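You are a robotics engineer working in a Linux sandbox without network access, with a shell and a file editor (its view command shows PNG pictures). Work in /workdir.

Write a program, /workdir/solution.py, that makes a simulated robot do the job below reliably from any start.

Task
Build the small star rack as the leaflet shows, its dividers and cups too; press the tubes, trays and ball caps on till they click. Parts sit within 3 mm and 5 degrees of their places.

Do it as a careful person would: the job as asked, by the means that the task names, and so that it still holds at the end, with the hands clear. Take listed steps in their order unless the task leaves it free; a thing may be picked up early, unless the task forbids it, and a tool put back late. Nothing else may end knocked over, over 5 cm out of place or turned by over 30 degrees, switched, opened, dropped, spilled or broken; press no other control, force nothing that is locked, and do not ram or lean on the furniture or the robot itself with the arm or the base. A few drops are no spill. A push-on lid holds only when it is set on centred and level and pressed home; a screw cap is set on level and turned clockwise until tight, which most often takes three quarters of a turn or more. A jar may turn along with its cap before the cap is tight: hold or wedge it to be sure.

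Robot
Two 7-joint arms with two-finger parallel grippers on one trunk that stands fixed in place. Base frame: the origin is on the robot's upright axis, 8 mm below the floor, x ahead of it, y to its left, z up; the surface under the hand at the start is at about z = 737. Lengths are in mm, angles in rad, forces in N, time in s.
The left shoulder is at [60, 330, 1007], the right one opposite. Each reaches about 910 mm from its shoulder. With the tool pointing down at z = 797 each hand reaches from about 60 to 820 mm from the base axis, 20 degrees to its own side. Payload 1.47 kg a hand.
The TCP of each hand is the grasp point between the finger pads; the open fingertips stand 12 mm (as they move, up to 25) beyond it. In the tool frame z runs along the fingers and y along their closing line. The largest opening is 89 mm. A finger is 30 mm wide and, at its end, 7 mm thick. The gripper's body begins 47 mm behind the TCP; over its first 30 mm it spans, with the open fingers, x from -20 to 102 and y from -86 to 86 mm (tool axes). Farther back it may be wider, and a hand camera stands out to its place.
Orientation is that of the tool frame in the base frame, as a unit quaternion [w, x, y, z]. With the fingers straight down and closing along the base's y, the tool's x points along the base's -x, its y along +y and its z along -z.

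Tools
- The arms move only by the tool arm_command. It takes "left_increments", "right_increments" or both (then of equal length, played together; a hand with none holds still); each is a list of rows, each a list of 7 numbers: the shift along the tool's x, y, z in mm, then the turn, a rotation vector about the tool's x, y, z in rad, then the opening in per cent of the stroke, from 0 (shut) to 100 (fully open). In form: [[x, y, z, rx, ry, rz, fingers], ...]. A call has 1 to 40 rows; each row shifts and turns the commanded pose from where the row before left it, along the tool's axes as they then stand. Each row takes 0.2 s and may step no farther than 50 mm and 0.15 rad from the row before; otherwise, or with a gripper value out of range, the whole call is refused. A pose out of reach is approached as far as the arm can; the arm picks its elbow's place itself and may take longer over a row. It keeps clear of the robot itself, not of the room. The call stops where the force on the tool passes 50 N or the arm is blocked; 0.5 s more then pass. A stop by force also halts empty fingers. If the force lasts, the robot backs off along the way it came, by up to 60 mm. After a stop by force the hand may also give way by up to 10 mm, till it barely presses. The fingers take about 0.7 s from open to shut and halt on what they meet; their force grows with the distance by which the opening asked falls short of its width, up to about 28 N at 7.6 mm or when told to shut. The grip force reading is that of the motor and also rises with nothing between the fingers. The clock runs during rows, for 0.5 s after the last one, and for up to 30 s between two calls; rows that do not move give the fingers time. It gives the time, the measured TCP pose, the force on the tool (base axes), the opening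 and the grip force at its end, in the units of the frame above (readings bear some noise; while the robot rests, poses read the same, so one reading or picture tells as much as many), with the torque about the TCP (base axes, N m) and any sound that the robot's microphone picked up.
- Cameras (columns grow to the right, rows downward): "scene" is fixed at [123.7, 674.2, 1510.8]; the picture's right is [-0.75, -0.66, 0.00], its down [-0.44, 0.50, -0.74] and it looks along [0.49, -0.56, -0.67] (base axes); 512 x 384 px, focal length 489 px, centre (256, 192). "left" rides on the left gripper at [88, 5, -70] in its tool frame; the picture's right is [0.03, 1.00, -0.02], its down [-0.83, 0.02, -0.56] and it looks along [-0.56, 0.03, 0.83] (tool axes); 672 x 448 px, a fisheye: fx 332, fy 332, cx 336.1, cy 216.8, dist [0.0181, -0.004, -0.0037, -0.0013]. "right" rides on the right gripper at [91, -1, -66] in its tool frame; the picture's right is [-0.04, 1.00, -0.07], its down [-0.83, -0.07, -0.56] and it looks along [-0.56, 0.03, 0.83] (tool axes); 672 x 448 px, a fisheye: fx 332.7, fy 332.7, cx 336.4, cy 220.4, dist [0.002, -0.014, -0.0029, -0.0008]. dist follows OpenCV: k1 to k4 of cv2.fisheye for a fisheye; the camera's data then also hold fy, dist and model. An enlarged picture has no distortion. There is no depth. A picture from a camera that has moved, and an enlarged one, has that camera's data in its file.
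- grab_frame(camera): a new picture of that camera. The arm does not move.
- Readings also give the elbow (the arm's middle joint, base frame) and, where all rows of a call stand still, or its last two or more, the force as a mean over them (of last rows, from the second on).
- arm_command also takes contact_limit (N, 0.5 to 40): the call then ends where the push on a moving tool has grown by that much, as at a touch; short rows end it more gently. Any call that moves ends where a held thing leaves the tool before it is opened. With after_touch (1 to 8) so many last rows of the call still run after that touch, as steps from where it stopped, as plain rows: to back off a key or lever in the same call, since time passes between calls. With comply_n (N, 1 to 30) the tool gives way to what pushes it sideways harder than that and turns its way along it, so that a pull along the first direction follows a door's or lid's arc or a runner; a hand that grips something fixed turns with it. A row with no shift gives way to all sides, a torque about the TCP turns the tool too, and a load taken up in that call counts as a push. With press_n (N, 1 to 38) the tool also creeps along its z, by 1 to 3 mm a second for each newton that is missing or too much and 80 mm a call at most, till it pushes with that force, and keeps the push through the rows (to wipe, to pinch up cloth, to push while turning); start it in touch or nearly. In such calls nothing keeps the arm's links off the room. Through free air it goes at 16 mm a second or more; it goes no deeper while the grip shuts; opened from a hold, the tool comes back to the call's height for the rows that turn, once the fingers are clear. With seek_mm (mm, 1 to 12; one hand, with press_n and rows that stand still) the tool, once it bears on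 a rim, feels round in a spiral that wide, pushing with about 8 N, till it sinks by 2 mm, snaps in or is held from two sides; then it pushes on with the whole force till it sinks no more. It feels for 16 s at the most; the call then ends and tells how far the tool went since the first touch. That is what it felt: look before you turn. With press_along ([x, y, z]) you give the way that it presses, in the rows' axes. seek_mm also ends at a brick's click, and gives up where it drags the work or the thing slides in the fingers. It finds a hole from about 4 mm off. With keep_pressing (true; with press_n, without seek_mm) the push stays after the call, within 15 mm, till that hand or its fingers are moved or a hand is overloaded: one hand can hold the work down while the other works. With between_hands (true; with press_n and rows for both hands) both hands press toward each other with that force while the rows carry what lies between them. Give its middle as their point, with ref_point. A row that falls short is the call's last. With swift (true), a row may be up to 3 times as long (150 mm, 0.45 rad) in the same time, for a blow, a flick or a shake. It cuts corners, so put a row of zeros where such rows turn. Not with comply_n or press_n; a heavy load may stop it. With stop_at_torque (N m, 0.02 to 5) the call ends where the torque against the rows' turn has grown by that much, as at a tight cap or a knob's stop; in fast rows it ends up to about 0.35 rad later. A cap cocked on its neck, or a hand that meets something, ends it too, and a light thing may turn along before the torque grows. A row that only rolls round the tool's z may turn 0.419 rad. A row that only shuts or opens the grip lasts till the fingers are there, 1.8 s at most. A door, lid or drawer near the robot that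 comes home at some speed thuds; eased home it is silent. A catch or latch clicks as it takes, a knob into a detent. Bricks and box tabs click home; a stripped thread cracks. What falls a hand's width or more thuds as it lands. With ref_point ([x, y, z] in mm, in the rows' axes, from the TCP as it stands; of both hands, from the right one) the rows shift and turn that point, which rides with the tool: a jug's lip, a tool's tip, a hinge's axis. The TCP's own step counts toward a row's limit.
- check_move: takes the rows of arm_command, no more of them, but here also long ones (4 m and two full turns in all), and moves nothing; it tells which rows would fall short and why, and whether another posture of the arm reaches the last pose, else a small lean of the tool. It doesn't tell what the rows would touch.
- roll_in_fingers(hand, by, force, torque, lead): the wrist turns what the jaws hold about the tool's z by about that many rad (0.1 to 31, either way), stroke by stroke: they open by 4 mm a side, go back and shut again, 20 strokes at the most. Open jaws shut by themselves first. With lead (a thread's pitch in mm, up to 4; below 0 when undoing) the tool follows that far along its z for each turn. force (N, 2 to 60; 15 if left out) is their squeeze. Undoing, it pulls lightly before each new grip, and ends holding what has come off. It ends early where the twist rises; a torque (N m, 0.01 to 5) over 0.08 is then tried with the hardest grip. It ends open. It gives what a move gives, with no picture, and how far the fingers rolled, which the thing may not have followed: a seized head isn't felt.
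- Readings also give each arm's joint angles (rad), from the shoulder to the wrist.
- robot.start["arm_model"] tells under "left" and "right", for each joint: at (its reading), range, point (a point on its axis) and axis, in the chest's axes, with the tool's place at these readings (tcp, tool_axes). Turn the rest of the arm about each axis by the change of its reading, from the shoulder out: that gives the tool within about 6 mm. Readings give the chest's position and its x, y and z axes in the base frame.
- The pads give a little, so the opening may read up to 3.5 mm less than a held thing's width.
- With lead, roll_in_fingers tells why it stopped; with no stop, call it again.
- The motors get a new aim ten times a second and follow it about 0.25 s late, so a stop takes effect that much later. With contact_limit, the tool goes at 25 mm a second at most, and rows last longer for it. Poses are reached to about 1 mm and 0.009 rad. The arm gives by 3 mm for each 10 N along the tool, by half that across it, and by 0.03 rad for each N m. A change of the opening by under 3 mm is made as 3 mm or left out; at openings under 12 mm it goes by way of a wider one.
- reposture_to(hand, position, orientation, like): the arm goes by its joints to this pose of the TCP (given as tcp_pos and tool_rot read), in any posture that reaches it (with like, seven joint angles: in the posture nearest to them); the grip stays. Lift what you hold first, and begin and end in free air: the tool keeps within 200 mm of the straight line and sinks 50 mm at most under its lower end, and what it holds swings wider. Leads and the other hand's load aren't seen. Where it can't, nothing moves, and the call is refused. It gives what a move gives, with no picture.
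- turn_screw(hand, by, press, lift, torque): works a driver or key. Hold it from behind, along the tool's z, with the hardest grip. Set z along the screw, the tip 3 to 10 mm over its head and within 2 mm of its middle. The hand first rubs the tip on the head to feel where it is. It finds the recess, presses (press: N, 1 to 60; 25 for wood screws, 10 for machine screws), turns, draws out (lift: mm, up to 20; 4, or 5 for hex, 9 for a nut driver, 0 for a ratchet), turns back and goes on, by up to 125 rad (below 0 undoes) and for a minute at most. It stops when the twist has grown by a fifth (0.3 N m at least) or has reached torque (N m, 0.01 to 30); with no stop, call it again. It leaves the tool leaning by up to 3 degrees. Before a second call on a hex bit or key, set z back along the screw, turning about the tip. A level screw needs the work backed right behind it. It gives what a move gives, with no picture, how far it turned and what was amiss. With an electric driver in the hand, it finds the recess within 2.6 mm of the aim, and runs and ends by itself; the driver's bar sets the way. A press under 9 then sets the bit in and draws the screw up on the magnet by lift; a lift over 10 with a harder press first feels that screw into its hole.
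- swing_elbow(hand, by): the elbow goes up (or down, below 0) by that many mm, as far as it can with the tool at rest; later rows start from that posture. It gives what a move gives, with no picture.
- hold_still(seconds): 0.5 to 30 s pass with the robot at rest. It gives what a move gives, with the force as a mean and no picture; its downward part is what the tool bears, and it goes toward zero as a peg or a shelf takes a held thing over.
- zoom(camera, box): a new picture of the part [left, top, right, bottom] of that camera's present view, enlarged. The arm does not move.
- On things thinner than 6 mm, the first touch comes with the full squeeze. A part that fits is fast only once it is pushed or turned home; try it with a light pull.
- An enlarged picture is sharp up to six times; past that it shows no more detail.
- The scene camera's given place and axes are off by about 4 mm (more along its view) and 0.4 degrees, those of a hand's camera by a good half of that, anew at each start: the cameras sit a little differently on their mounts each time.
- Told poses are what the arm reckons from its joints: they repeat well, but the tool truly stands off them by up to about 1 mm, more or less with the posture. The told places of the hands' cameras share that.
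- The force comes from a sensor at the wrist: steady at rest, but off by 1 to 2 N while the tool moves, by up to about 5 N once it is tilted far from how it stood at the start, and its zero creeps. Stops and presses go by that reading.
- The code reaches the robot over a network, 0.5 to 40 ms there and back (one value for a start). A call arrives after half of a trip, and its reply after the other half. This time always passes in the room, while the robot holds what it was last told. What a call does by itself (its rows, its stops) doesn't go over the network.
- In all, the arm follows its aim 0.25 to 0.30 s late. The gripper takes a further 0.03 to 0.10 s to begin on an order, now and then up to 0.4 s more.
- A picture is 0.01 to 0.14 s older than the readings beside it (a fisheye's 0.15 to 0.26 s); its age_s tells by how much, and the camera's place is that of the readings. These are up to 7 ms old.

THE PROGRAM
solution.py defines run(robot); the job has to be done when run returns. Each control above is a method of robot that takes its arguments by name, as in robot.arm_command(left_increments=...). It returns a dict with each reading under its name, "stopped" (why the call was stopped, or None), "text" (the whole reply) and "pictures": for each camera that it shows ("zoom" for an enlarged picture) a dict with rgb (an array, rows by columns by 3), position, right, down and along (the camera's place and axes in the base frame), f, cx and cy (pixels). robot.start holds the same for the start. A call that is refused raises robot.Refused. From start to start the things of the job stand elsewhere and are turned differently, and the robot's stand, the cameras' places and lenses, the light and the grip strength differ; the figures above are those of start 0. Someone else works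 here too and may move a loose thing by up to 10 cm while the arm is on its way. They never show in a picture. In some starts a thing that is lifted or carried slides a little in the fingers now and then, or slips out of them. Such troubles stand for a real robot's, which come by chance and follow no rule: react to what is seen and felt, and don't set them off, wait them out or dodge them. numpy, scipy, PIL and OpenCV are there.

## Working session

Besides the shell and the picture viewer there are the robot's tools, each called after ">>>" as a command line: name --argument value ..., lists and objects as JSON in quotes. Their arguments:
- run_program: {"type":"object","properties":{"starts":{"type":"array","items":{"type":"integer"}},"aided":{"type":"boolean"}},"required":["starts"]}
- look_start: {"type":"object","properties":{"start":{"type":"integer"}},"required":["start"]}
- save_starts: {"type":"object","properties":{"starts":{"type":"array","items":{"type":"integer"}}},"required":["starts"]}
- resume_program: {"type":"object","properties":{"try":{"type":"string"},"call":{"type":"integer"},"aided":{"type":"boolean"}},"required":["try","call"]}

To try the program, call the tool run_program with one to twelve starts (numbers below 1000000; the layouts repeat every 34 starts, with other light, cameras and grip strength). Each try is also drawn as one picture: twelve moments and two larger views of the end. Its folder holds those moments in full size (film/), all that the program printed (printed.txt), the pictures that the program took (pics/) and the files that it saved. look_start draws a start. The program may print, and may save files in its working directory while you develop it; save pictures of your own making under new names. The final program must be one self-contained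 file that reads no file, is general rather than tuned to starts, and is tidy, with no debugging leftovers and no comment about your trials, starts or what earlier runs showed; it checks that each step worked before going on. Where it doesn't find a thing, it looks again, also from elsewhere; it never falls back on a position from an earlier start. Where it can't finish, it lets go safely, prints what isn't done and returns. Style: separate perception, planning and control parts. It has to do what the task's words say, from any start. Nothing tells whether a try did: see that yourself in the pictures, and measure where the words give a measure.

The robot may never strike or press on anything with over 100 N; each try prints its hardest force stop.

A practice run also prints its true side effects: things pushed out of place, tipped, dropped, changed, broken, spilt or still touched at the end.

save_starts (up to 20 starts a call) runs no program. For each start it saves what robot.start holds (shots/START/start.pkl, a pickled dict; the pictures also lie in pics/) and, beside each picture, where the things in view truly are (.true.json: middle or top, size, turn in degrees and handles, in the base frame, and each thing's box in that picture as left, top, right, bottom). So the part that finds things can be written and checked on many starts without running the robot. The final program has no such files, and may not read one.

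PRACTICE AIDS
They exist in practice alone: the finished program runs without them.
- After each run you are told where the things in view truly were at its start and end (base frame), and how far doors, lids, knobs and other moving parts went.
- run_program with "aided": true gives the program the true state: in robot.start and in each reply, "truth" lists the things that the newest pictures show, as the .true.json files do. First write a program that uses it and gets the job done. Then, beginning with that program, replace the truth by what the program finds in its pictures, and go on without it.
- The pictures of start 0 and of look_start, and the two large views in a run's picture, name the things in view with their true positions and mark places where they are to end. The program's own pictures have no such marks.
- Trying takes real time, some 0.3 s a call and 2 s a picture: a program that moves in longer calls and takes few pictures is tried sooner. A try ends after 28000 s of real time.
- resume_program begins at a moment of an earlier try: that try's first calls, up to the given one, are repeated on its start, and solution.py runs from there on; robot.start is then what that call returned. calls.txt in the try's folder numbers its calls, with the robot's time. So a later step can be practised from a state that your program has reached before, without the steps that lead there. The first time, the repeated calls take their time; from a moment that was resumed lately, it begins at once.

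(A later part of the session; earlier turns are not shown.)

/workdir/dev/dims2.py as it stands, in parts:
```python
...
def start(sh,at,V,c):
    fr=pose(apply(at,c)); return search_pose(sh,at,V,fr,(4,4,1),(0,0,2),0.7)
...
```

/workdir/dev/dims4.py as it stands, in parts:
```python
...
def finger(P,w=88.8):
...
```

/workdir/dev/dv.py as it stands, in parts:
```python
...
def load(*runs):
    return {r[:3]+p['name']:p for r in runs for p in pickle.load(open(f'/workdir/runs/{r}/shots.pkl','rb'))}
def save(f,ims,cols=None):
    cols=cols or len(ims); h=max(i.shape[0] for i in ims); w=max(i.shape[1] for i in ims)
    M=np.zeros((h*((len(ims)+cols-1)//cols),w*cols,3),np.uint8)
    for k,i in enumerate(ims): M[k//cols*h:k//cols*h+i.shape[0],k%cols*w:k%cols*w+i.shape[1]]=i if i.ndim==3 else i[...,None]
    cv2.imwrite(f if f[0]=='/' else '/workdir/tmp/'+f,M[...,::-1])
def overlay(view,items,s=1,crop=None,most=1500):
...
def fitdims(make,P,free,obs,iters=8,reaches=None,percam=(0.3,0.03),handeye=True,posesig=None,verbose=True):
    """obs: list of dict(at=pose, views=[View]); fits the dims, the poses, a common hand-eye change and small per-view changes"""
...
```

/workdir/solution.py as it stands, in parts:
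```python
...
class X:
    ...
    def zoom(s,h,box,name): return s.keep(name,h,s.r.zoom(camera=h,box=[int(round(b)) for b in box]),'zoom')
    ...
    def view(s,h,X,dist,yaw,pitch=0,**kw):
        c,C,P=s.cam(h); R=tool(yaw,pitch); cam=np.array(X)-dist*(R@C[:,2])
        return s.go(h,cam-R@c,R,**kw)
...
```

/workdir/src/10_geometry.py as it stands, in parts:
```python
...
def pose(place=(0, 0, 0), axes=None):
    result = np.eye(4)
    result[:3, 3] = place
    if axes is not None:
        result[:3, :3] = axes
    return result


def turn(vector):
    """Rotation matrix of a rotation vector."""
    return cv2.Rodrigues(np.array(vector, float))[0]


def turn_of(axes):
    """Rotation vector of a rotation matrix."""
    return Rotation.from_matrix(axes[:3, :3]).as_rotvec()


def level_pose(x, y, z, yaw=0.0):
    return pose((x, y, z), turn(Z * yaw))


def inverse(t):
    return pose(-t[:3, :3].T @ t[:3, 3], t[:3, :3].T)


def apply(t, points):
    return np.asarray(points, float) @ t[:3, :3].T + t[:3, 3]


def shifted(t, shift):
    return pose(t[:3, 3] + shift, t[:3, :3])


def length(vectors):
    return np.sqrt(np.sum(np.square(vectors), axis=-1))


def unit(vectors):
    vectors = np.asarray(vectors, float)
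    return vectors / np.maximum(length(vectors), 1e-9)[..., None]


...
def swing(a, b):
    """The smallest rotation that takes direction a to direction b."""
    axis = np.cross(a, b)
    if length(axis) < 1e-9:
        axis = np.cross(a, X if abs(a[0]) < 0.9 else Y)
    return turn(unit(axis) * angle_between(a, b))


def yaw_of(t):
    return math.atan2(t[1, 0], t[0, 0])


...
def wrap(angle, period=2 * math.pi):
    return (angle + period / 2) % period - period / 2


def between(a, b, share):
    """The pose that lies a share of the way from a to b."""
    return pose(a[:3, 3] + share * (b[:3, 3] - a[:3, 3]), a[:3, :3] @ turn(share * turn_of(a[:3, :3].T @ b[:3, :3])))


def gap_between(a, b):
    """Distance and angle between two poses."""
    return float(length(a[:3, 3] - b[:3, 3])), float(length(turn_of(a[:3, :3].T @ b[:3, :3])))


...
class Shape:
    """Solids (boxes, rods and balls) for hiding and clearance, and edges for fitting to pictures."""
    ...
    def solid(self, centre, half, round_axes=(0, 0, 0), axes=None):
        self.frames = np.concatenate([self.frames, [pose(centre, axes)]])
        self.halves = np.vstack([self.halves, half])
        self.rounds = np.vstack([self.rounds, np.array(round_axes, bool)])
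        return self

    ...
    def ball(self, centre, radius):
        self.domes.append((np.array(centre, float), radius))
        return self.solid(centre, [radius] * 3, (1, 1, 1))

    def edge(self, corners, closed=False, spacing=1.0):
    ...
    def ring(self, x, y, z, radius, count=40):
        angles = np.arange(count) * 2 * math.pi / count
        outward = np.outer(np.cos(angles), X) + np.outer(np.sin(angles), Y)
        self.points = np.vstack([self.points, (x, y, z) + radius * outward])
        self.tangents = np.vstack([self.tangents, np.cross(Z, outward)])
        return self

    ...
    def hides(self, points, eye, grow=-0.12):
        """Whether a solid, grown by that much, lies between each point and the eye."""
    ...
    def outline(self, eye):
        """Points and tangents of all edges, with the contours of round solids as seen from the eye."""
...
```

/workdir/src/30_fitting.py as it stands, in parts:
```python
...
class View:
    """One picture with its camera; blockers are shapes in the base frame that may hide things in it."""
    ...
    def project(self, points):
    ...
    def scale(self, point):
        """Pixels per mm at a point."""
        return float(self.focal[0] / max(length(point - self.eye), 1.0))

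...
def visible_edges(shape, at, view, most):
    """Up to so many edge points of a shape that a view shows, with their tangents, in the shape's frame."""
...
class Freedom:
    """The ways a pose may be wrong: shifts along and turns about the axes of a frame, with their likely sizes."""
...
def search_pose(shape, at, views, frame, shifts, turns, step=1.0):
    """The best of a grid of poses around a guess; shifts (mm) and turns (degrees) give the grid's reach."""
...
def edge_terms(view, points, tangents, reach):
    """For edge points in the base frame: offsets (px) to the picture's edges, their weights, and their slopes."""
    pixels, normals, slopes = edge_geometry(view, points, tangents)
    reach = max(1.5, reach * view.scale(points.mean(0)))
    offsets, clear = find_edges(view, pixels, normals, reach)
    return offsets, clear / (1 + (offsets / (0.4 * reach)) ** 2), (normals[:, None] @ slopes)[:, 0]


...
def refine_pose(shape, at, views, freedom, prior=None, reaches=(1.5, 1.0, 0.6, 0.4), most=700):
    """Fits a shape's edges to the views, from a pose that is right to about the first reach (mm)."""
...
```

```bash
cd /workdir; cat > src/20_models.py <<'E'
# ======================================================================================
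# MODELS: the kit and the hand. A part's origin is the middle of its foot, its z points up.
# ======================================================================================

POSTS = np.array([(88.0, 60.0), (-88.0, 60.0), (-88.0, -60.0), (88.0, -60.0)])
PEG, FLOOR_TOP, RIM, TRAY_HEIGHT = 12.0, 16.0, 48.0, 60.0
SLOT_PITCH, RIB_TOP = 40.0, 44.0
TUBE_LENGTH, TUBE_RADIUS = 70.0, 8.0
TIER = RIM + TUBE_LENGTH - PEG
BALL_HEIGHT, BALL_RADIUS, SLEEVE_RADIUS = 17.5, 10.5, 8.35
DIVIDER_HEIGHT = 43.0
CUP_HEIGHT, HOOK_GAP_X, HOOK_UNDERSIDE, HOOK_LIP = 46.0, -21.5, 43.0, 31.0
BOARD_THICKNESS = 8.0
STROKE = 88.8


def star(centre, across, up, outer, inner):
    return [centre + (inner if k % 2 else outer) * (math.sin(k * math.pi / 5) * across + math.cos(k * math.pi / 5) * up)
            for k in range(10)]


def rounded_rectangle(a, b, radius, centre=(0, 0, 0), first=X, second=Y):
    """Corners of a rounded rectangle with half sides a and b, starting on the side of +first."""
    corners = []
    for k, (u, v) in enumerate(((1, 1), (-1, 1), (-1, -1), (1, -1))):
        for angle in np.linspace(k, k + 1, 4) * math.pi / 2:
            corners.append(centre + (u * (a - radius) + radius * math.cos(angle)) * first
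                           + (v * (b - radius) + radius * math.sin(angle)) * second)
    return corners


def tray_shape():
    shape = Shape().box((-88, 88), (-60, 60), (PEG, FLOOR_TOP))
    for x, y in POSTS:
        shape.rod(x, y, (PEG, RIM), 8).rod(x, y, (RIM, 58.5), 5).rod(x, y, (1.5, PEG), 5).rod(x, y, (0, TRAY_HEIGHT), 3.5, False)
        for z, radius in ((1.5, 5), (PEG, 8), (RIM, 8), (58.5, 5), (TRAY_HEIGHT, 3.5)):
            shape.ring(x, y, z, radius)
    for side in (-1, 1):
        shape.box((-88, 88), (side * 58.5, side * 61.5), (PEG, RIM)).box((side * 86.5, side * 89.5), (-60, 60), (PEG, RIM))
        for out, z in ((-1.5, FLOOR_TOP), (-1.5, RIM), (1.5, RIM), (1.5, PEG)):
            shape.edge([(-80, side * (60 + out), z), (80, side * (60 + out), z)])
            shape.edge([(side * (88 + out), -52, z), (side * (88 + out), 52, z)])
        for out in (-1.5, 1.5):
            for x in (-60, -20, 20, 60):
                shape.edge(star(np.array((x, side * (60 + out), 32)), X, Z, 7.7, 3.3), True, 2.5)
            for y in (-33, 0, 33):
                shape.edge(star(np.array((side * (88 + out), y, 32)), Y, Z, 7.7, 3.3), True, 2.5)
        for x in (-SLOT_PITCH, 0, SLOT_PITCH):
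            shape.box((x - 4.9, x + 4.9), (side * 53.5, side * 58.5), (FLOOR_TOP, RIB_TOP))
        for y in (-24.5, 24.5):
            shape.box((side * 86.5, side * 89.5), (y - 2.5, y + 2.5), (RIM, RIM + 4))
    for row in range(6):
        for column in range(7 - row % 2):
            centre = np.array((20 * (column - 3 + row % 2 / 2), 17.5 * (row - 2.5), FLOOR_TOP))
            shape.edge(star(centre, X, Y, 5.2, 2.0), True, 1.8)
    return shape


def tube_shape():
    shape = Shape().rod(0, 0, (0, TUBE_LENGTH), TUBE_RADIUS)
    for z in (0, TUBE_LENGTH):
        shape.ring(0, 0, z, TUBE_RADIUS, 50).ring(0, 0, z, 6.1, 24).ring(0, 0, z + (0.1 if z == 0 else -0.1), 5.5, 16)
    return shape


def cap_shape():
    shape = Shape().rod(0, 0, (0, 12), SLEEVE_RADIUS).ball((0, 0, BALL_HEIGHT), BALL_RADIUS)
    return shape.ring(0, 0, 0, SLEEVE_RADIUS, 50).ring(0, 0, 0, 6.1, 24)


def divider_shape():
    half = [(56.5, 0), (57.9, 2), (57.9, 30), (20, 30), (15, DIVIDER_HEIGHT)]
    contour = half + [(-y, z) for y, z in half[::-1]]
    shape = Shape().box((-1.55, 1.55), (-57.9, 57.9), (0, 30)).box((-1.55, 1.55), (-15, 15), (30, DIVIDER_HEIGHT))
    shape.box((-1.55, 1.55), (-17.5, 17.5), (30, 36.5))
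    for x in (-1.55, 1.55):
        shape.edge([(x, y, z) for y, z in contour], True)
    for y, z in contour:
        shape.edge([(-1.55, y, z), (1.55, y, z)])
    return shape


def cup_shape():
    """The hook is on the side of -x."""
    shape = Shape().box((-17.2, 17.2), (-26.3, 26.3), (0, 2))
    shape.edge(rounded_rectangle(19, 28, 5, Z * 45.3), True).edge(rounded_rectangle(17.2, 26.3, 3.5, Z * 45.5), True)
    shape.edge(rounded_rectangle(19, 28, 5, Z * 1.2), True)
    for side in (-1, 1):
        shape.box((side * 17.2, side * 19), (-24, 24), (0, 45.5)).box((-15, 15), (side * 26.3, side * 28), (0, 45.5))
        shape.edge([(-24, side * 20, HOOK_LIP), (-24, side * 20, HOOK_UNDERSIDE), (-19.5, side * 20, HOOK_UNDERSIDE)])
        for end in (-1, 1):
            shape.solid((side * 16.8, end * 25.8, 22.75), (0.9, 2.6, 22.75), axes=turn(Z * side * end * math.pi / 4))
    shape.box((-26.6, -19), (-20, 20), (HOOK_UNDERSIDE, 45.5)).box((-26, -24), (-20, 20), (HOOK_LIP, HOOK_UNDERSIDE))
    shape.edge([(-20, -20, 45.5), (-26.6, -20, 45.5), (-26.6, 20, 45.5), (-20, 20, 45.5)])
    return shape.edge([(-26, -20, 43), (-26, -20, HOOK_LIP), (-26, 20, HOOK_LIP), (-26, 20, 43)])


SHAPES = {"tray": tray_shape(), "tube": tube_shape(), "cap": cap_shape(), "divider": divider_shape(), "cup": cup_shape()}


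def fingertip(opening):
    """How far the fingertips stand beyond the TCP at an opening; they swing on 55 mm links."""
    return math.sqrt(55 ** 2 - (35.47 - (STROKE - opening) / 2) ** 2) - 30.04


def finger_shape(opening):
    """Both finger plates with their pads, in the tool frame."""
    shape, tip = Shape(), fingertip(opening)
    for side in (-1, 1):
        face, inner, outer = (side * (opening / 2 + depth) for depth in (-0.1, 1.8, 6.5))
        shape.edge(rounded_rectangle(14.4, 20.4, 2.6, np.array((0, face, tip - 21.6)), X, Z), True)
        shape.box((-14.4, 14.4), (face, inner), (tip - 39.4, tip - 3.8)).box((-11.8, 11.8), (face, inner), (tip - 42, tip - 1.2))
        for y in (inner, outer):
            nose = rounded_rectangle(15.7, 21, 4, np.array((0, y, tip - 21)), X, Z)[:8]
            shape.edge([(15.7, y, tip - 40)] + nose + [(-15.7, y, tip - 40)])
        shape.box((-15.7, 15.7), (inner, outer), (tip - 42, tip - 4)).box((-11.7, 11.7), (inner, outer), (tip - 4, tip))
        shape.box((-9.5, 9.5), (outer, side * (opening / 2 + 13.5)), (tip - 44, tip - 10))
        shape.flanks.append((np.array((11.7, inner, tip - 4)), np.array((11.7, outer, tip - 4)), 4.0))
    return shape


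def hand_shape(opening, mount):
    """The whole hand as solids in the tool frame; mount is the pose of its camera there."""
    shape, tip = finger_shape(opening), fingertip(opening)
    elbow = np.array((44 + 0.42 * opening, -43 - 0.25 * opening))
    for side in (-1, 1):
        knuckle = np.array((opening / 2 + 11, tip - 44))
        span = elbow - knuckle
        centre = (knuckle + elbow) / 2
        shape.solid((0, side * centre[0], centre[1]), (14, length(span) / 2 + 9, 10),
                    axes=turn(X * side * math.atan2(span[1], span[0])))
    shape.box((-27, 27), (-52, 52), (-80, -47)).box((-35, 35), (-52, 52), (-148, -80)).box((-57, -34), (-18, 18), (-119, -77))
    shape.rod(0, 0, (-185, -148), 42, False).box((-12, 12), (-54, 54), (-175, -152))
    shape.solid(apply(mount, (0, 0, -13.5)), (13, 13, 13), axes=mount[:3, :3])
    return shape.solid((60, mount[1, 3], -103), (34, 6, 6), axes=turn(Y * -32 * DEG))


E
cd dev; cat > dims6.py <<'E'
from dims4 import *
import dv
P=dict(pa=14.38,p0=-30.02,p1=10.84,pr=2.62,py=-0.26,a=15.74,z1=12.26,r=4.19,y0=1.75,y1=6.58)
def qR(q): return Rotation.from_quat([q[1],q[2],q[3],q[0]]).as_matrix()
tray=SHAPES['tray']; allobs=[]
for run,s in (('007_start5',5),('007_start12',12)):
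    S=load(run); d=pickle.load(open(f'/workdir/shots/{s}/start.pkl','rb'))
    for h in ('left','right'):
        mount=inverse(pose(d[h+'_tcp_pos'],qR(d[h+'_tool_rot'])))@View(d['pictures'][h]).told
        t=[t for t in S['007'+h+'tray0']['truth'] if t['name'].startswith('pink')][0]
        v=View(d['pictures'][h]); v.camera=v.told=mount
        a=search_pose(finger_shape(88.8),np.eye(4),[v],np.eye(4),(6,6,6),(0,0,0),0.6); f=refine_pose(finger_shape(88.8),a,[v],Freedom(pose(v.eye),[2]*3,[.2]*3),np.eye(4),reaches=(.8,.6,.4))
        C=inverse(mount)@inverse(f.at)@mount
        V=[View(p,C) for k,p in S.items() if 'tray' in k and p['hand']==h]
        for v in V: v.blockers=Shape().add(hand_shape(88.8,mount@C),v.told@inverse(mount))
        fits=[]
        for fl in (0,180):
            at=level_pose(*t['centre'][:2],t['foot_top_z'][0],(t['yaw']+fl)*DEG); at=search_pose(tray,at,V,at,(3,3,3),(0,0,1)); fits.append(refine_pose(tray,at,V,Freedom(at,[3]*3,[.3,.3,1])))
        f=max(fits,key=lambda f:f.support); print(run,h,t['centre'],t['foot_top_z'],[round(f.support,2) for f in fits])
        _,HE,PV=fitdims(lambda P:tray,{},[],[dict(at=f.at,views=V)],reaches=[2,2,1.5,1.5,1,1,.7,.5,.4,.4],percam=(0.4,0.03))
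        print('   fish vs zoom',(PV[0]-PV[1])*[1,1,1,57,57,57],(PV[2]-PV[3])*[1,1,1,57,57,57])
        a=mount@C; b=mount@C@HE; print('   fingers',a[:3,3]-mount[:3,3],turn_of(a@inverse(mount))/DEG,'trays',b[:3,3]-mount[:3,3],turn_of(b@inverse(mount))/DEG,'diff',b[:3,3]-a[:3,3])
        for op in (100,60,25):
            p=S['007%sown%d'%(h,op)]; v=View(p); v.camera=b; w=p['opening']
            a=search_pose(finger(P,w),np.eye(4),[v],np.eye(4),(3,3,3),(0,0,0),0.4); g=refine_pose(finger(P,w),a,[v],Freedom(np.eye(4),[2]*3,[.01]*3),np.eye(4),reaches=(.6,.4)); print('      ',op,g.at[:3,3])
            allobs.append(dict(at=g.at,views=[v],w=w,key=(run,h)))
pickle.dump([(o['at'],o['w'],o['key'],o['views'][0].camera) for o in allobs],open('/workdir/tmp/fing.pkl','wb'))
E
time python3 dims6.py
```

```text
007_start5 left [576.0, 120.0, 773.0] [743.0, 803.0] [0.0, 0.0]
rms []

handeye [0. 0. 0.] [0. 0. 0.] perview rms [0. 0. 0.] [0. 0. 0.]
pose [576. 120. 743.] [  0.   0. -90.]
   fish vs zoom [0. 0. 0. 0. 0. 0.] [0. 0. 0. 0. 0. 0.]
   fingers [-1.52 -0.01  1.29] [-0.23  0.05  0.32] trays [-1.52 -0.01  1.29] [-0.23  0.05  0.32] diff [0. 0. 0.]
       100 [-0.3   0.04  0.34]
       60 [ 0.38  0.04 -0.62]
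       25 [ 0.79  0.04 -1.17]
007_start5 right [576.0, 120.0, 773.0] [743.0, 803.0] [0.0, 0.0]
rms []

handeye [0. 0. 0.] [0. 0. 0.] perview rms [0. 0. 0.] [0. 0. 0.]
pose [576. 120. 743.] [  0.   0. -90.]
   fish vs zoom [0. 0. 0. 0. 0. 0.] [0. 0. 0. 0. 0. 0.]
   fingers [-0.44  1.2  -1.  ] [ 0.15 -0.01 -0.06] trays [-0.44  1.2  -1.  ] [ 0.15 -0.01 -0.06] diff [0. 0. 0.]
       100 [-0.12  0.08 -0.1 ]
       60 [ 0.43  0.12 -0.82]
       25 [0.63 0.11 2.06]
007_start12 left [570.0, 30.0, 770.0] [740.0, 800.0] [0.0, 0.0]
rms []

handeye [0. 0. 0.] [0. 0. 0.] perview rms [0. 0. 0.] [0. 0. 0.]
pose [570.  30. 740.] [  -0.   -0. -118.]
   fish vs zoom [0. 0. 0. 0. 0. 0.] [0. 0. 0. 0. 0. 0.]
   fingers [-1.49  1.59  0.64] [-0.24 -0.    0.07] trays [-1.49  1.59  0.64] [-0.24 -0.    0.07] diff [0. 0. 0.]
       100 [-0.33  0.09  0.22]
       60 [ 0.35  0.06 -0.75]
       25 [1.01 0.05 2.07]
007_start12 right [570.0, 30.0, 770.0] [740.0, 800.0] [0.0, 0.0]
rms []

handeye [0. 0. 0.] [0. 0. 0.] perview rms [0. 0. 0.] [0. 0. 0.]
pose [570.  30. 740.] [  -0.   -0. -118.]
   fish vs zoom [0. 0. 0. 0. 0. 0.] [0. 0. 0. 0. 0. 0.]
   fingers [ 6.24 -0.68 -4.36] [ 0.04  0.08 -0.04] trays [ 6.24 -0.68 -4.36] [ 0.04  0.08 -0.04] diff [0. 0. 0.]
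       100 [-0.19  0.12 -0.08]
       60 [ 0.34  0.09 -0.85]
       25 [0.94 0.07 1.74]
real	0m20.574s
user	0m21.590s
sys	0m0.304s
```

```bash
cd /workdir; sed -i 's/shape.solid(apply(mount, (0, 0, -13.5)), (13, 13, 13), axes=mount\[:3, :3\])/shape.solid(apply(mount, (0, 0, -14)), (13, 13, 12), axes=mount[:3, :3])/' src/20_models.py; cd dev; time python3 dims6.py | grep -v '^$'
```

```text
007_start5 left [576.0, 120.0, 773.0] [743.0, 803.0] [0.81, 0.58]
rms [0.42 0.26 0.34 0.29 0.39 0.36 0.35 0.35 0.36 0.35 0.36]
handeye [-0.2 -0.6 -0.9] [-0.15  0.05  0.04] perview rms [0.05 0.08 0.08] [0. 0. 0.]
pose [575.87 120.03 743.43] [  0.04   0.08 -89.72]
   fish vs zoom [ 0.12  0.08 -0.11  0.    0.    0.01] [ 0.06  0.16 -0.17 -0.01  0.01 -0.  ]
   fingers [-1.52 -0.01  1.29] [-0.23  0.05  0.32] trays [-0.55 -0.11  0.79] [-0.27 -0.11  0.33] diff [ 0.97 -0.11 -0.5 ]
       100 [ 0.5  -0.03 -0.42]
       60 [ 1.15 -0.02 -1.36]
       25 [ 1.51 -0.01 -1.88]
007_start5 right [576.0, 120.0, 773.0] [743.0, 803.0] [0.59, 0.49]
rms [0.35 0.27 0.33 0.29 0.33 0.54 0.71 0.6  0.57 0.47 0.34]
handeye [-0.87  0.95 -0.74] [0.19 0.11 0.21] perview rms [0.42 0.43 0.23] [0.01 0.01 0.01]
pose [576.61 120.3  743.94] [  0.05   0.28 -89.69]
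   fish vs zoom [ 0.16  0.18 -0.12 -0.    0.    0.01] [ 0.13  0.15 -0.18 -0.01  0.01 -0.  ]
   fingers [-0.44  1.2  -1.  ] [ 0.15 -0.01 -0.06] trays [-0.95  0.44 -2.16] [-0.04  0.18  0.08] diff [-0.5  -0.76 -1.16]
       100 [-0.42 -0.73 -0.69]
       60 [ 0.18 -0.63 -1.62]
       25 [ 0.38 -0.64  1.3 ]
007_start12 left [570.0, 30.0, 770.0] [740.0, 800.0] [0.73, 0.52]
rms [0.34 0.29 0.45 0.36 0.39 0.61 0.27]
handeye [ 0.06 -1.41 -0.48] [-0.23 -0.08  0.02] perview rms [0.07 0.3  0.32] [0.01 0.   0.  ]
pose [569.46  29.26 739.65] [   0.06    0.   -118.45]
   fish vs zoom [ 0.1   0.13 -0.02 -0.    0.   -0.01] [-0.03  0.85 -0.95 -0.03  0.   -0.  ]
   fingers [-1.49  1.59  0.64] [-0.24 -0.    0.07] trays [-0.04  1.55  1.01] [-0.19 -0.24  0.1 ] diff [ 1.45 -0.04  0.37]
       100 [ 0.86 -0.06  0.23]
       60 [ 1.5  -0.09 -0.75]
       25 [ 2.27 -0.11  2.6 ]
007_start12 right [570.0, 30.0, 770.0] [740.0, 800.0] [0.64, 0.45]
rms [0.33 0.52 0.34 0.48 0.33 0.34 0.33 0.33 0.34 0.33 0.34]
handeye [ 0.01 -0.39 -0.62] [ 0.04 -0.01 -0.05] perview rms [0.09 0.23 0.42] [0.01 0.   0.  ]
pose [570.71  29.87 739.75] [   0.12   -0.11 -118.49]
   fish vs zoom [ 0.12  0.13 -0.22 -0.01  0.   -0.  ] [-0.04  0.31 -1.66 -0.02 -0.    0.  ]
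   fingers [ 6.24 -0.68 -4.36] [ 0.04  0.08 -0.04] trays [ 6.91 -0.63 -4.66] [ 0.08  0.13 -0.08] diff [ 0.67  0.05 -0.29]
       100 [ 0.55  0.2  -0.28]
       60 [ 1.08  0.16 -1.05]
       25 [1.65 0.13 1.72]
real	0m26.557s
user	0m44.933s
sys	0m0.284s
```

```bash
cd /workdir/dev; cat > /tmp/a.py <<'E'
import sys; sys.path.insert(0,'/workdir/dev')
from dv import *
tray=SHAPES['tray']
S=load('007_start12')
for h in ('left','right'):
  for n in ('tray0','ztray0','tray1','ztray1','tray2','tray3','tray4','tray5','tray6','tray7','tray8'):
    p=S['007'+h+n]; v=View(p); best=None
    for fl in (0,180):
        at=level_pose(570,30,740,(-118.4+fl)*DEG); at=search_pose(tray,at,[v],at,(8,8,8),(0,0,0),1); f=refine_pose(tray,at,[v],Freedom(at,[5]*3,[.5,.5,1]))
        if best is None or f.support>best.support: best=f
    print(h,n,p['position'],best.at[:3,3],turn_of(best.at)/DEG,round(best.support,2),best.count,p['age_s'])
E
time python3 /tmp/a.py
```

```text
left tray0 [449.7  25.4 999.8] [568.36  26.85 739.95] [  -0.32    0.08 -118.32] 0.85 500 0.19
left ztray0 [449.7  25.4 999.8] [568.52  27.03 740.06] [  -0.38   -0.05 -118.34] 0.91 500 0.207
left tray1 [427.7  26.1 953.7] [568.83  27.06 740.17] [  -0.38   -0.07 -118.37] 0.86 500 0.19
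left ztray1 [427.7  26.1 953.7] [568.84  27.3  740.48] [  -0.29   -0.11 -118.38] 0.92 500 0.207
left tray2 [511.9 -57.5 999.1] [571.26  27.19 740.3 ] [  -0.13   -0.28 -118.4 ] 0.87 500 0.18
left tray3 [613.4 -24.8 999.8] [571.95  30.28 739.98] [   0.28   -0.18 -118.38] 0.91 500 0.183
left tray4 [ 593.2   34.4 1031.7] [570.78  30.99 739.94] [   0.07   -0.03 -118.33] 0.86 500 0.189
left tray5 [616.2  78.9 999.4] [569.52  31.82 739.68] [   0.36    0.27 -118.39] 0.86 500 0.205
left tray6 [521.3 118.9 999. ] [566.57  30.21 739.42] [  -0.28    0.5  -118.4 ] 0.83 500 0.185
left tray7 [ 602.7  -16.1 1014.5] [571.88  30.22 740.23] [   0.31   -0.28 -118.36] 0.89 500 0.211
left tray8 [ 462.5   26.5 1014.4] [568.16  27.25 740.31] [  -0.34    0.13 -118.31] 0.83 500 0.194
right tray0 [455.4  27.5 997.4] [578.33  30.66 735.42] [   0.17    0.05 -118.58] 0.83 500 0.2
right ztray0 [455.3  27.5 997.4] [578.55  30.77 735.53] [   0.25   -0.1  -118.6 ] 0.89 500 0.194
right tray1 [435.   27.4 954.7] [579.88  30.86 738.63] [   0.23    0.06 -118.49] 0.85 500 0.193
right ztray1 [435.   27.4 954.7] [579.88  31.06 739.05] [   0.31   -0.05 -118.54] 0.9 500 0.21
right tray2 [508.2 109.1 997.2] [573.94  23.06 735.36] [  -0.01   -0.15 -118.63] 0.76 500 0.193
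right tray3 [603.8  87.3 996.3] [565.59  24.22 735.11] [   0.12   -0.12 -118.61] 0.82 500 0.209
right tray4 [ 588.9   32.4 1026.6] [565.88  29.23 732.47] [  -0.2    -0.11 -118.63] 0.82 500 0.186
right tray5 [614.4 -10.6 997.6] [563.88  32.97 734.72] [  -0.04    0.01 -118.6 ] 0.88 500 0.185
right tray6 [528.  -54.  996.5] [571.05  37.38 734.85] [   0.07   -0.02 -118.6 ] 0.83 500 0.202
right tray7 [ 594.6   77.9 1010.9] [566.18  24.93 733.99] [  -0.13   -0.17 -118.63] 0.84 500 0.194
right tray8 [ 468.3   27.7 1010.6] [576.92  30.39 734.  ] [   0.05   -0.02 -118.63] 0.81 500 0.187
real	0m4.297s
user	0m8.198s
sys	0m0.187s
```

```bash
cd /workdir/dev; cat > dims7.py <<'E'
from dims4 import *
from scipy.optimize import least_squares
P=dict(pa=14.38,p0=-30.02,p1=10.84,pr=2.62,py=-0.26,a=15.74,z1=12.26,r=4.19,y0=1.75,y1=6.58)
def qR(q): return Rotation.from_quat([q[1],q[2],q[3],q[0]]).as_matrix()
tray=SHAPES['tray']; obs=[]; cams={}
for run,s in (('007_start5',5),('007_start12',12)):
    S=load(run); d=pickle.load(open(f'/workdir/shots/{s}/start.pkl','rb'))
    for h in ('left','right'):
        mount=inverse(pose(d[h+'_tcp_pos'],qR(d[h+'_tool_rot'])))@View(d['pictures'][h]).told
        t=[t for t in S['007'+h+'tray0']['truth'] if t['name'].startswith('pink')][0]
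        V=[View(p) for k,p in S.items() if 'tray' in k and p['hand']==h and 'ztray' not in k]; E=[]
        for v in V:
            fits=[]
            for fl in (0,180):
                at=level_pose(*t['centre'][:2],t['foot_top_z'][0],(t['yaw']+fl)*DEG); at=search_pose(tray,at,[v],at,(9,9,8),(0,0,0)); fits.append(refine_pose(tray,at,[v],Freedom(at,[5]*3,[.5,.5,1])))
            E.append(inverse(v.told)@max(fits,key=lambda f:f.support).at)
        def res(x):
            C=pose(x[:3],turn(x[3:6])); O=V[0].told@E[0]@pose(x[6:9],turn(x[9:])); r=[]
            for v,e in zip(V,E): D=inverse(O)@v.told@C@e; r+=[D[:3,3]/0.3,turn_of(D)/DEG/0.08]
            return np.concatenate(r+[x[:3]/3,x[3:6]/DEG/.25])
        o=least_squares(res,np.zeros(12),loss='soft_l1'); x=o.x; b=mount@pose(x[:3],turn(x[3:6])); cams[s,h]=(b,mount)
        print(s,h,'rms',np.sqrt(np.mean(o.fun**2)).round(2),b[:3,3]-mount[:3,3],turn_of(b@inverse(mount))/DEG,(V[0].told@E[0]@pose(x[6:9],turn(x[9:])))[:3,3])
        for op in (100,60,25):
            for kind in ('own',):
                p=S['007%s%s%d'%(h,kind,op)]; v=View(p); v.camera=b; w=p['opening']
                if op==100: at=search_pose(finger(P,w),np.eye(4),[v],np.eye(4),(3,3,3),(0,0,0),0.4); obs.append([at,[]])
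                obs[-1][1].append((v,w))
# one pose per camera shared by the openings
import dv
def run(P):
    free=list(P); nd=len(free)
    for reach in (.7,.6,.5,.4,.4,.3,.3,.3):
        n=nd+3*len(obs); N=np.zeros((n,n)); g=np.zeros(n); rms=[]
        for io,(at,vs) in enumerate(obs):
            for v,w in vs:
                mk=lambda Q:Shape().add(finger(Q,w),pose((0,0,Q['k']*(88.8-w)/66))); sh=mk(P); eye=apply(inverse(at),v.eye); p,t=sh.outline(eye); idx=np.flatnonzero(~sh.hides(p,eye)&(length(np.cross(unit(p-eye),t))>.3))
                W=apply(at,p[idx]); off,wt,sl=edge_terms(v,W,t[idx],reach); J=np.zeros((len(idx),n))
                for k,name in enumerate(free):
                    q=mk({**P,name:P[name]+1e-4}).outline(eye)[0]
                    if len(q)==len(p): J[:,k]=(sl*(q[idx]-p[idx])).sum(1)*1e4
                J[:,nd+3*io:nd+3*io+3]=sl; N+=J.T@(J*wt[:,None]); g+=J.T@(wt*off); rms.append(np.sqrt((wt*off**2).sum()/wt.sum()))
        sig=np.r_[[1]*nd,[.3]*3*len(obs)]; N+=np.diag(sig**-2.); g[nd:]-=np.concatenate([o[0][:3,3] for o in obs])/.09; dd=np.linalg.solve(N,g)
        for k,name in enumerate(free): P[name]+=dd[k]
        for io,o in enumerate(obs): o[0]=shifted(o[0],dd[nd+3*io:nd+3*io+3])
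    print(np.array(rms)); print({k:round(float(v),2) for k,v in P.items()}); print(np.array([o[0][:3,3] for o in obs]))
run(dict(P,k=0.))
E
time python3 dims7.py
```

```text
5 left rms 0.53 [-0.56 -0.23  0.68] [-0.26 -0.1   0.23] [575.84 120.03 743.48]
5 right rms 0.57 [ 0.36  1.02 -1.42] [0.02 0.08 0.06] [575.79 120.49 743.28]
12 left rms 0.75 [-0.06  1.85 -0.29] [-0.16 -0.24  0.2 ] [569.5   29.17 740.65]
12 right rms 0.69 [ 7.2  -0.64 -5.42] [ 0.08  0.07 -0.09] [570.65  29.86 740.4 ]
[0.32 0.37 0.39 0.38 0.39 0.37 0.29 0.36 0.3  0.24 0.25 0.27]
{'pa': 14.57, 'p0': -30.21, 'p1': 10.57, 'pr': 2.88, 'py': 0.05, 'a': 15.87, 'z1': 11.9, 'r': 4.01, 'y0': 2.04, 'y1': 6.97, 'k': -0.3}
[[-0.08  0.01  0.09]
 [ 0.18 -0.14  0.54]
 [ 0.25  0.06 -0.32]
 [ 0.17  0.22 -0.31]]
real	0m10.379s
user	0m16.930s
sys	0m0.267s
```

```bash
cd /workdir; python3 - <<'E'
s=open('src/20_models.py').read()
s=s.replace("(-0.1, 1.8, 6.5)","(0.0, 2.0, 7.0)")
s=s.replace("rounded_rectangle(14.4, 20.4, 2.6, np.array((0, face, tip - 21.6)), X, Z)","rounded_rectangle(14.55, 20.4, 2.9, np.array((0, face, tip - 21.8)), X, Z)")
s=s.replace("shape.box((-14.4, 14.4), (face, inner), (tip - 39.4, tip - 3.8)).box((-11.8, 11.8), (face, inner), (tip - 42, tip - 1.2))","shape.box((-14.5, 14.5), (face, inner), (tip - 39.3, tip - 4.3)).box((-11.6, 11.6), (face, inner), (tip - 42.2, tip - 1.4))")
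s=s.replace("15.7","15.9").replace("11.7","11.9")
open('src/20_models.py','w').write(s)
E
cat > dev/xlib2.py <<'E'
import pickle,time
from PIL import Image
np.set_printoptions(precision=2,suppress=True,linewidth=170)
DOWN=np.diag([-1.,1,-1])
def tool(p,yaw,pitch=0): return pose(p,turn(Z*yaw*DEG)@DOWN@turn(Y*pitch*DEG))
def qR(q): return Rotation.from_quat([q[1],q[2],q[3],q[0]]).as_matrix()
class H:
    def __init__(s,robot,side):
        s.r=robot; s.side=side; s.take(robot.start); s.aim=s.at; s.pct=100; s.n=0
        v=View(robot.start['pictures'][side]); s.told=inverse(s.at)@v.told; s.mount=s.told
    def calibrate(s):
        v=View(s.r.start['pictures'][s.side]); v.camera=s.told; sh=finger_shape(s.opening)
        a=search_pose(sh,np.eye(4),[v],s.told,(5,5,11),(0,0,0),0.6); f=refine_pose(sh,a,[v],Freedom(s.told,[2,2,4],[.15]*3),np.eye(4),reaches=(.8,.6,.4))
        s.mount=inverse(f.at)@s.told; print('cal',s.mount[:3,3]-s.told[:3,3],f.support)
    def take(s,r):
        s.reply=r; s.at=pose(r[s.side+'_tcp_pos'],qR(r[s.side+'_tool_rot'])); s.opening=r[s.side+'_opening']; s.force=np.array(r[s.side+'_wrist_force'])
    def play(s,poses,tag='',**kw):
        rows=[];a=s.aim
        for p in poses: d=inverse(a)@p; rows.append([float(x) for x in np.r_[d[:3,3],turn_of(d),s.pct]]); a=p
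        r=s.r.arm_command(**{s.side+'_increments':rows},**kw); s.take(r); s.aim=a
        e=s.at[:3,3]-a[:3,3]
        if r['stopped'] or length(e)>2.5 or 'press_n' in kw: s.aim=s.at
        extra=[l for l in r['text'].split('\n') if not l.startswith(('left_','right_','chest','t:','left joints','right joints'))]
        if tag: print(tag,'t',r['t'],'at',s.at[:3,3],'err',e,turn_of(s.at@inverse(a))/DEG,'F',s.force,'op',s.opening,r[s.side+'_gripper_force'],r['stopped'],extra,[k for k in r if k not in s.r.start])
        return r
    def go(s,T,step=40,tag='',still=0,**kw):
        d,a=gap_between(s.aim,T); n=max(1,math.ceil(d/step),math.ceil(a/.14)); ps=[between(s.aim,T,(k+1)/n) for k in range(n)]+[T]*still
        for i in range(0,len(ps),40): r=s.play(ps[i:i+40],tag,**kw)
        return r
    def by(s,d,**kw): return s.go(shifted(s.aim,d),**kw)
    def grip(s,mm,tag='grip'): s.pct=mm/STROKE*100; return s.play([s.aim],tag)
    def look(s,target=None,rad=60):
        if target is None: p=s.r.grab_frame(camera=s.side)['pictures'][s.side]
        else:
            v=View(s.r.start['pictures'][s.side]); v.camera=s.at@s.mount; u=v.project(np.array(target,float)); w=rad*v.scale(np.array(target))
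            p=s.r.zoom(camera=s.side,box=[int(max(0,u[0]-w)),int(max(0,u[1]-w)),int(min(672,u[0]+w)),int(min(448,u[1]+w))])['pictures']['zoom']
        v=View(p,inverse(s.told)@s.mount); v.tool=v.told@inverse(s.told); v.blockers=Shape().add(hand_shape(s.opening,s.mount),v.tool); return v
def show(view,items,name):
    im=view.rgb.copy()
    for sh,at in items:
        p,t=visible_edges(sh,at,view,1500)
        for q in np.round(view.project(apply(at,p))).astype(int): im[q[1],q[0]]=(0,255,255)
    Image.fromarray(im).save(name+'.png')
def locate(h,kind,at,flip=False,reach=4,zoom=None,name=None):
    v=h.look(*( (apply(at,(0,0,25)),zoom) if zoom else ())); sh=SHAPES[kind]; fits=[]
    for fl in (0,1) if flip else (0,):
        a=at@level_pose(0,0,0,fl*np.pi); a=search_pose(sh,a,[v],a,(reach,reach,2),(0,0,0 if kind in('tube','cap') else 2))
        fits.append(refine_pose(sh,a,[v],Freedom(a,[3,3,1],[.5,.5,2] if kind=='tray' else [.01,.01,2])))
    f=max(fits,key=lambda f:f.support); print('  ',kind,f.at[:3,3],turn_of(f.at)/DEG,round(f.support,2),f.count)
    if name: show(v,[(sh,f.at)],name)
    return f.at
def inhand(h,kind,G,v):
    sh=SHAPES[kind]; at=v.tool@G; fr=v.tool@pose((0,0,15))
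    a=search_pose(sh,at,[v],fr,(3,0,3),(0,3,0),0.7); f=refine_pose(sh,a,[v],Freedom(fr,[2,.3,2],[1,2,1]),at,reaches=(1,.6,.4))
    D=inverse(fr)@f.at@inverse(at)@fr; print('   in hand',kind,D[:3,3],turn_of(D)/DEG,round(f.support,2),f.count); return inverse(v.tool)@f.at
E
cat > dev/x2.py <<'E'
def run(robot):
    L=H(robot,'left'); R=H(robot,'right'); L.calibrate(); R.calibrate()
    T=robot.start['truth']
    def true(name,near):
        t=min([t for t in T if t['name'].startswith(name)],key=lambda t:length(np.array(t['centre'][:2])-near)); return level_pose(*t['centre'][:2],t['foot_top_z'][0],t['yaw']*DEG)
    print(robot.check_move(left_increments=[[0,0,10,0,0,0,100],[-400,0,0,0,0,0,100]]))
    R.go(tool((400,-450,1050),0))
    rng=np.random.default_rng(0)
    L.go(tool((520,0,950),0)); E=[]
    for k in range(24):
        L.by(rng.normal(size=3)*[1,1,0]+[0,0,4*(-1)**k],still=k//8); E.append(np.r_[L.at[:3,3]-L.aim[:3,3],turn_of(L.at@inverse(L.aim))/DEG])
    print(np.array(E).T)
    rack=locate(L,'tray',true('pink',(0,0)),True)
    # divider
    D=true('purple div',(446,55)); L.grip(16); L.go(tool(D[:3,3]+[0,0,130],91)); D=locate(L,'divider',D,name='d0')
    yaw=yaw_of(D)/DEG+180
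    L.go(tool(D[:3,3]+[0,0,130],yaw)); D=locate(L,'divider',D,name='d1')
    L.go(tool(D[:3,3]+[0,0,75],yaw)); L.go(tool(D[:3,3]+[0,0,49],yaw),step=10,tag='down'); G=inverse(L.at)@D; L.grip(0); L.by(Z*80,tag='lift')
    v=L.look(); G=inhand(L,'divider',G,v); show(v,[(SHAPES['divider'],v.tool@G)],'d2')
    if math.sin(yaw_of(rack))<0: side=level_pose(0,0,0,0)
    else: side=level_pose(0,0,0,np.pi)
    goal=lambda:rack@pose((40,0,16))@level_pose(0,0,0,0)
    g=min([rack@level_pose(40,0,16,a) for a in (0,np.pi)],key=lambda g:abs(wrap(yaw_of(g@inverse(G)@pose(axes=DOWN))-np.pi/2)))
    rel=inverse(rack)@g
    L.go(shifted(g@inverse(G),Z*75),still=1); v=L.look(); G=inhand(L,'divider',G,v); rack=locate(L,'tray',rack,reach=2); g=rack@rel; show(v,[(SHAPES['divider'],v.tool@G),(SHAPES['tray'],rack)],'d3')
    L.go(shifted(g@inverse(G),Z*36),step=15,tag='over'); L.go(shifted(g@inverse(G),-Z*2),step=5,contact_limit=5,tag='insert'); print('   depth left',(L.at@G)[2,3]-g[2,3])
    L.grip(16); L.by(Z*60); v=L.look(); show(v,[(SHAPES['divider'],g)],'d4'); locate(L,'divider',g); print(g[:3,3])
    # tubes
    for k,(near,post) in enumerate([((484,195),0),((467,297),3)]):
        B=true('white',near); L.grip(28); L.by(Z*40); L.go(tool(B[:3,3]+[0,0,140],45),still=1); B=locate(L,'tube',B,zoom=50,name='t%d0'%k)
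        L.go(tool(B[:3,3]+[0,0,100],45)); L.go(tool(B[:3,3]+[0,0,70],45),step=10,tag='down'); G=inverse(L.at)@B; L.grip(0); L.by(Z*100,tag='lift')
        posts=sorted([apply(rack,(*p,RIM)) for p in POSTS],key=lambda p:-p[1])[:2]; p=posts[k]
        L.go(tool(p+[0,0,70+30],0),still=1); v=L.look(); vz=L.look(p+[0,0,45],55); G=inhand(L,'tube',G,v); G=inhand(L,'tube',G,vz); rel=apply(inverse(rack),p); rack=locate(L,'tray',rack,reach=2); p=apply(rack,rel)
        show(vz,[(SHAPES['tube'],v.tool@G),(SHAPES['tray'],rack)],'t%d1'%k)
        cur=L.at@G; g=pose(p,swing(cur[:3,2],Z)@cur[:3,:3]); Tg=g@inverse(G)
        L.go(shifted(Tg,Z*15),step=10,tag='over'); L.go(shifted(Tg,-Z*3),step=3,contact_limit=4,tag='insert'); print('   depth left',(L.at@G)[2,3]-g[2,3])
        if k==0:
            for j in range(10): L.by(-Z*1.5,tag='push',still=2); print('   depth left',(L.at@G)[2,3]-g[2,3])
        else:
            for f in (10,20,30,38): L.play([L.aim]*6,tag='press%d'%f,press_n=f); print('   depth left',(L.at@G)[2,3]-g[2,3])
        v=L.look(p+[0,0,35],55); show(v,[(SHAPES['tube'],g)],'t%d2'%k); inhand(L,'tube',G,v)
        L.grip(28); L.by(Z*40,tag='off'); locate(L,'tube',g,zoom=50,name='t%d3'%k); print(g[:3,3])
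E
cat src/*.py dev/xlib2.py dev/x2.py > solution.py
```

```text
(no output)
```

>>> run_program --starts '[0]' --aided true

```text
start 0: the program ran to its end; ended at 102 s after 97 calls; force stops 0; side effects: none; picture: runs/008_start0/film.png
truly, at the start (base frame, mm): pink star tray middle [632.0, -16.0, 775.0], turned 99.0 degrees; purple divider middle [446.0, 55.0, 767.0], turned -179.0 degrees; purple divider middle [411.0, 37.0, 767.0], turned -155.0 degrees; purple divider middle [489.0, -103.0, 767.0], turned -177.0 degrees; purple divider middle [431.0, -96.0, 767.0], turned 166.0 degrees; purple hanging cup middle [410.0, 310.0, 768.0], turned 56.0 degrees; purple hanging cup middle [405.0, -267.0, 768.0], turned -1.0 degrees; yellow star tray middle [703.0, -328.0, 772.0], turned 130.0 degrees; orange star tray middle [611.0, 231.0, 775.0], turned 0.0 degrees; white tube middle [554.0, -310.0, 780.0], turned -96.0 degrees; white tube middle [484.0, 195.0, 780.0], turned -15.0 degrees; white tube middle [467.0, 297.0, 780.0], turned -154.0 degrees; white tube middle [517.0, -236.0, 780.0], turned -20.0 degrees; blue tube middle [453.0, 251.0, 780.0], turned 70.0 degrees; blue tube middle [523.0, -289.0, 780.0], turned 96.0 degrees; blue tube middle [489.0, 165.0, 780.0], turned -101.0 degrees
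truly, at the end (base frame, mm): pink star tray middle [634.0, -18.0, 775.0], turned 99.0 degrees; purple divider middle [442.0, 51.0, 754.0], turned -174.0 degrees; purple divider middle [409.0, 37.0, 767.0], turned -156.0 degrees; purple divider middle [489.0, -103.0, 767.0], turned -177.0 degrees; purple divider middle [431.0, -96.0, 767.0], turned 166.0 degrees; purple hanging cup middle [410.0, 310.0, 768.0], turned 56.0 degrees; purple hanging cup middle [405.0, -267.0, 768.0], turned -1.0 degrees; yellow star tray middle [704.0, -328.0, 772.0], turned 130.0 degrees; orange star tray middle [611.0, 231.0, 775.0], turned 0.0 degrees; white tube middle [554.0, -310.0, 780.0], turned -96.0 degrees; white tube middle [481.0, 196.0, 780.0], turned -15.0 degrees; white tube middle [562.0, 60.0, 829.0], turned 162.0 degrees; white tube middle [517.0, -236.0, 780.0], turned -20.0 degrees; blue tube middle [453.0, 250.0, 780.0], turned 70.0 degrees; blue tube middle [523.0, -290.0, 780.0], turned 96.0 degrees; blue tube middle [489.0, 165.0, 780.0], turned -98.0 degrees
4 0. ] op 16.0 27.6 None [] ["left joints allow a turn about the tool's z of"]
   in hand tube [-0.72 -0.02  0.33] [0.31 0.63 0.  ] 0.84 167
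   in hand tube [ 0.19  0.13 -0.28] [ 0.02 -0.36 -0.02] 0.92 167
   tray [631.82 -15.74 744.77] [ 0.19  0.16 98.61] 0.79 500
over t 90.4 at [558.3  62.  878.2] err [-0.54 -0.11 -0.5 ] [-0.01 -0.07  0.11] F [ 0.2  0.3 -0.5] op 16.0 27.8 None [] ["left joints allow a turn about the tool's z of"]
insert t 92.2 at [558.7  61.8 865.5] err [-0.14 -0.31  4.8 ] [-0.01 -0.18  0.11] F [0.5 0.  0.6] op 16.0 28.2 stopped in row 6 (left hand): the force on the tool changed by as much as was asked; the commanded pose now lies on the row's line, as far along as the tool got ["stopped in row 6 (left hand): the force on the tool changed by as much as was asked; the commanded pose now lies on the row's line, as far along as the tool got"] ["left joints allow a turn about the tool's z of", 'stopped in row 6 (left hand)']
   depth left 1.802256583096323
press10 t 94.0 at [560.1  61.4 865.4] err [ 1.4 -0.4 -0.1] [ 0.   -0.23 -0.  ] F [-1.   1.1  9.6] op 16.0 28.2 None [] ['left_mean force', 'right_mean force', "left joints allow a turn about the tool's z of"]
   depth left 1.7064225098889665
press20 t 95.8 at [563.1  61.  864. ] err [ 3.  -0.4 -1.4] [-0.11 -0.46  0.11] F [-1.3  3.2 20. ] op 16.0 27.9 None [] ['left_mean force', 'right_mean force', "left joints allow a turn about the tool's z of"]
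   depth left 0.3179572823712533
press30 t 97.5 at [563.3  60.5 856.9] err [ 0.2 -0.5 -7.1] [-0.23 -0.23 -0.12] F [-3.3  3.8 24.8] op 16.0 28.0 None ['heard: snap'] ['left_mean force', 'right_mean force', "left joints allow a turn about the tool's z of", 'heard']
   depth left -6.774033203671138
press38 t 99.3 at [565.1  60.6 844.8] err [  1.8   0.1 -12.1] [-0.12 -0.34  0.11] F [-4.5  5.5 33. ] op 16.0 28.0 None [] ['left_mean force', 'right_mean force', "left joints allow a turn about the tool's z of"]
   depth left -18.85992254871576
   in hand tube [ 3.84  0.07 -2.02] [-0.49  0.23  0.04] 0.56 170
grip t 101.4 at [564.8  60.5 844.5] err [-0.3 -0.1 -0.3] [ 0.   -0.11  0.  ] F [ 0.   0.2 -0.1] op 27.6 0.2 None [] ['left_mean force', 'right_mean force', "left joints allow a turn about the tool's z of"]
off t 102.4 at [559.3  61.7 860.9] err [ -5.8   1.1 -23.9] [0.57 1.26 0.01] F [0.8 0.2 0.4] op 27.6 0.0 None [] ["left joints allow a turn about the tool's z of"]
   tube [561.71  60.06 794.66] [  0.    -0.01 161.09] 0.94 256
[559.51  62.29 793.05]
```

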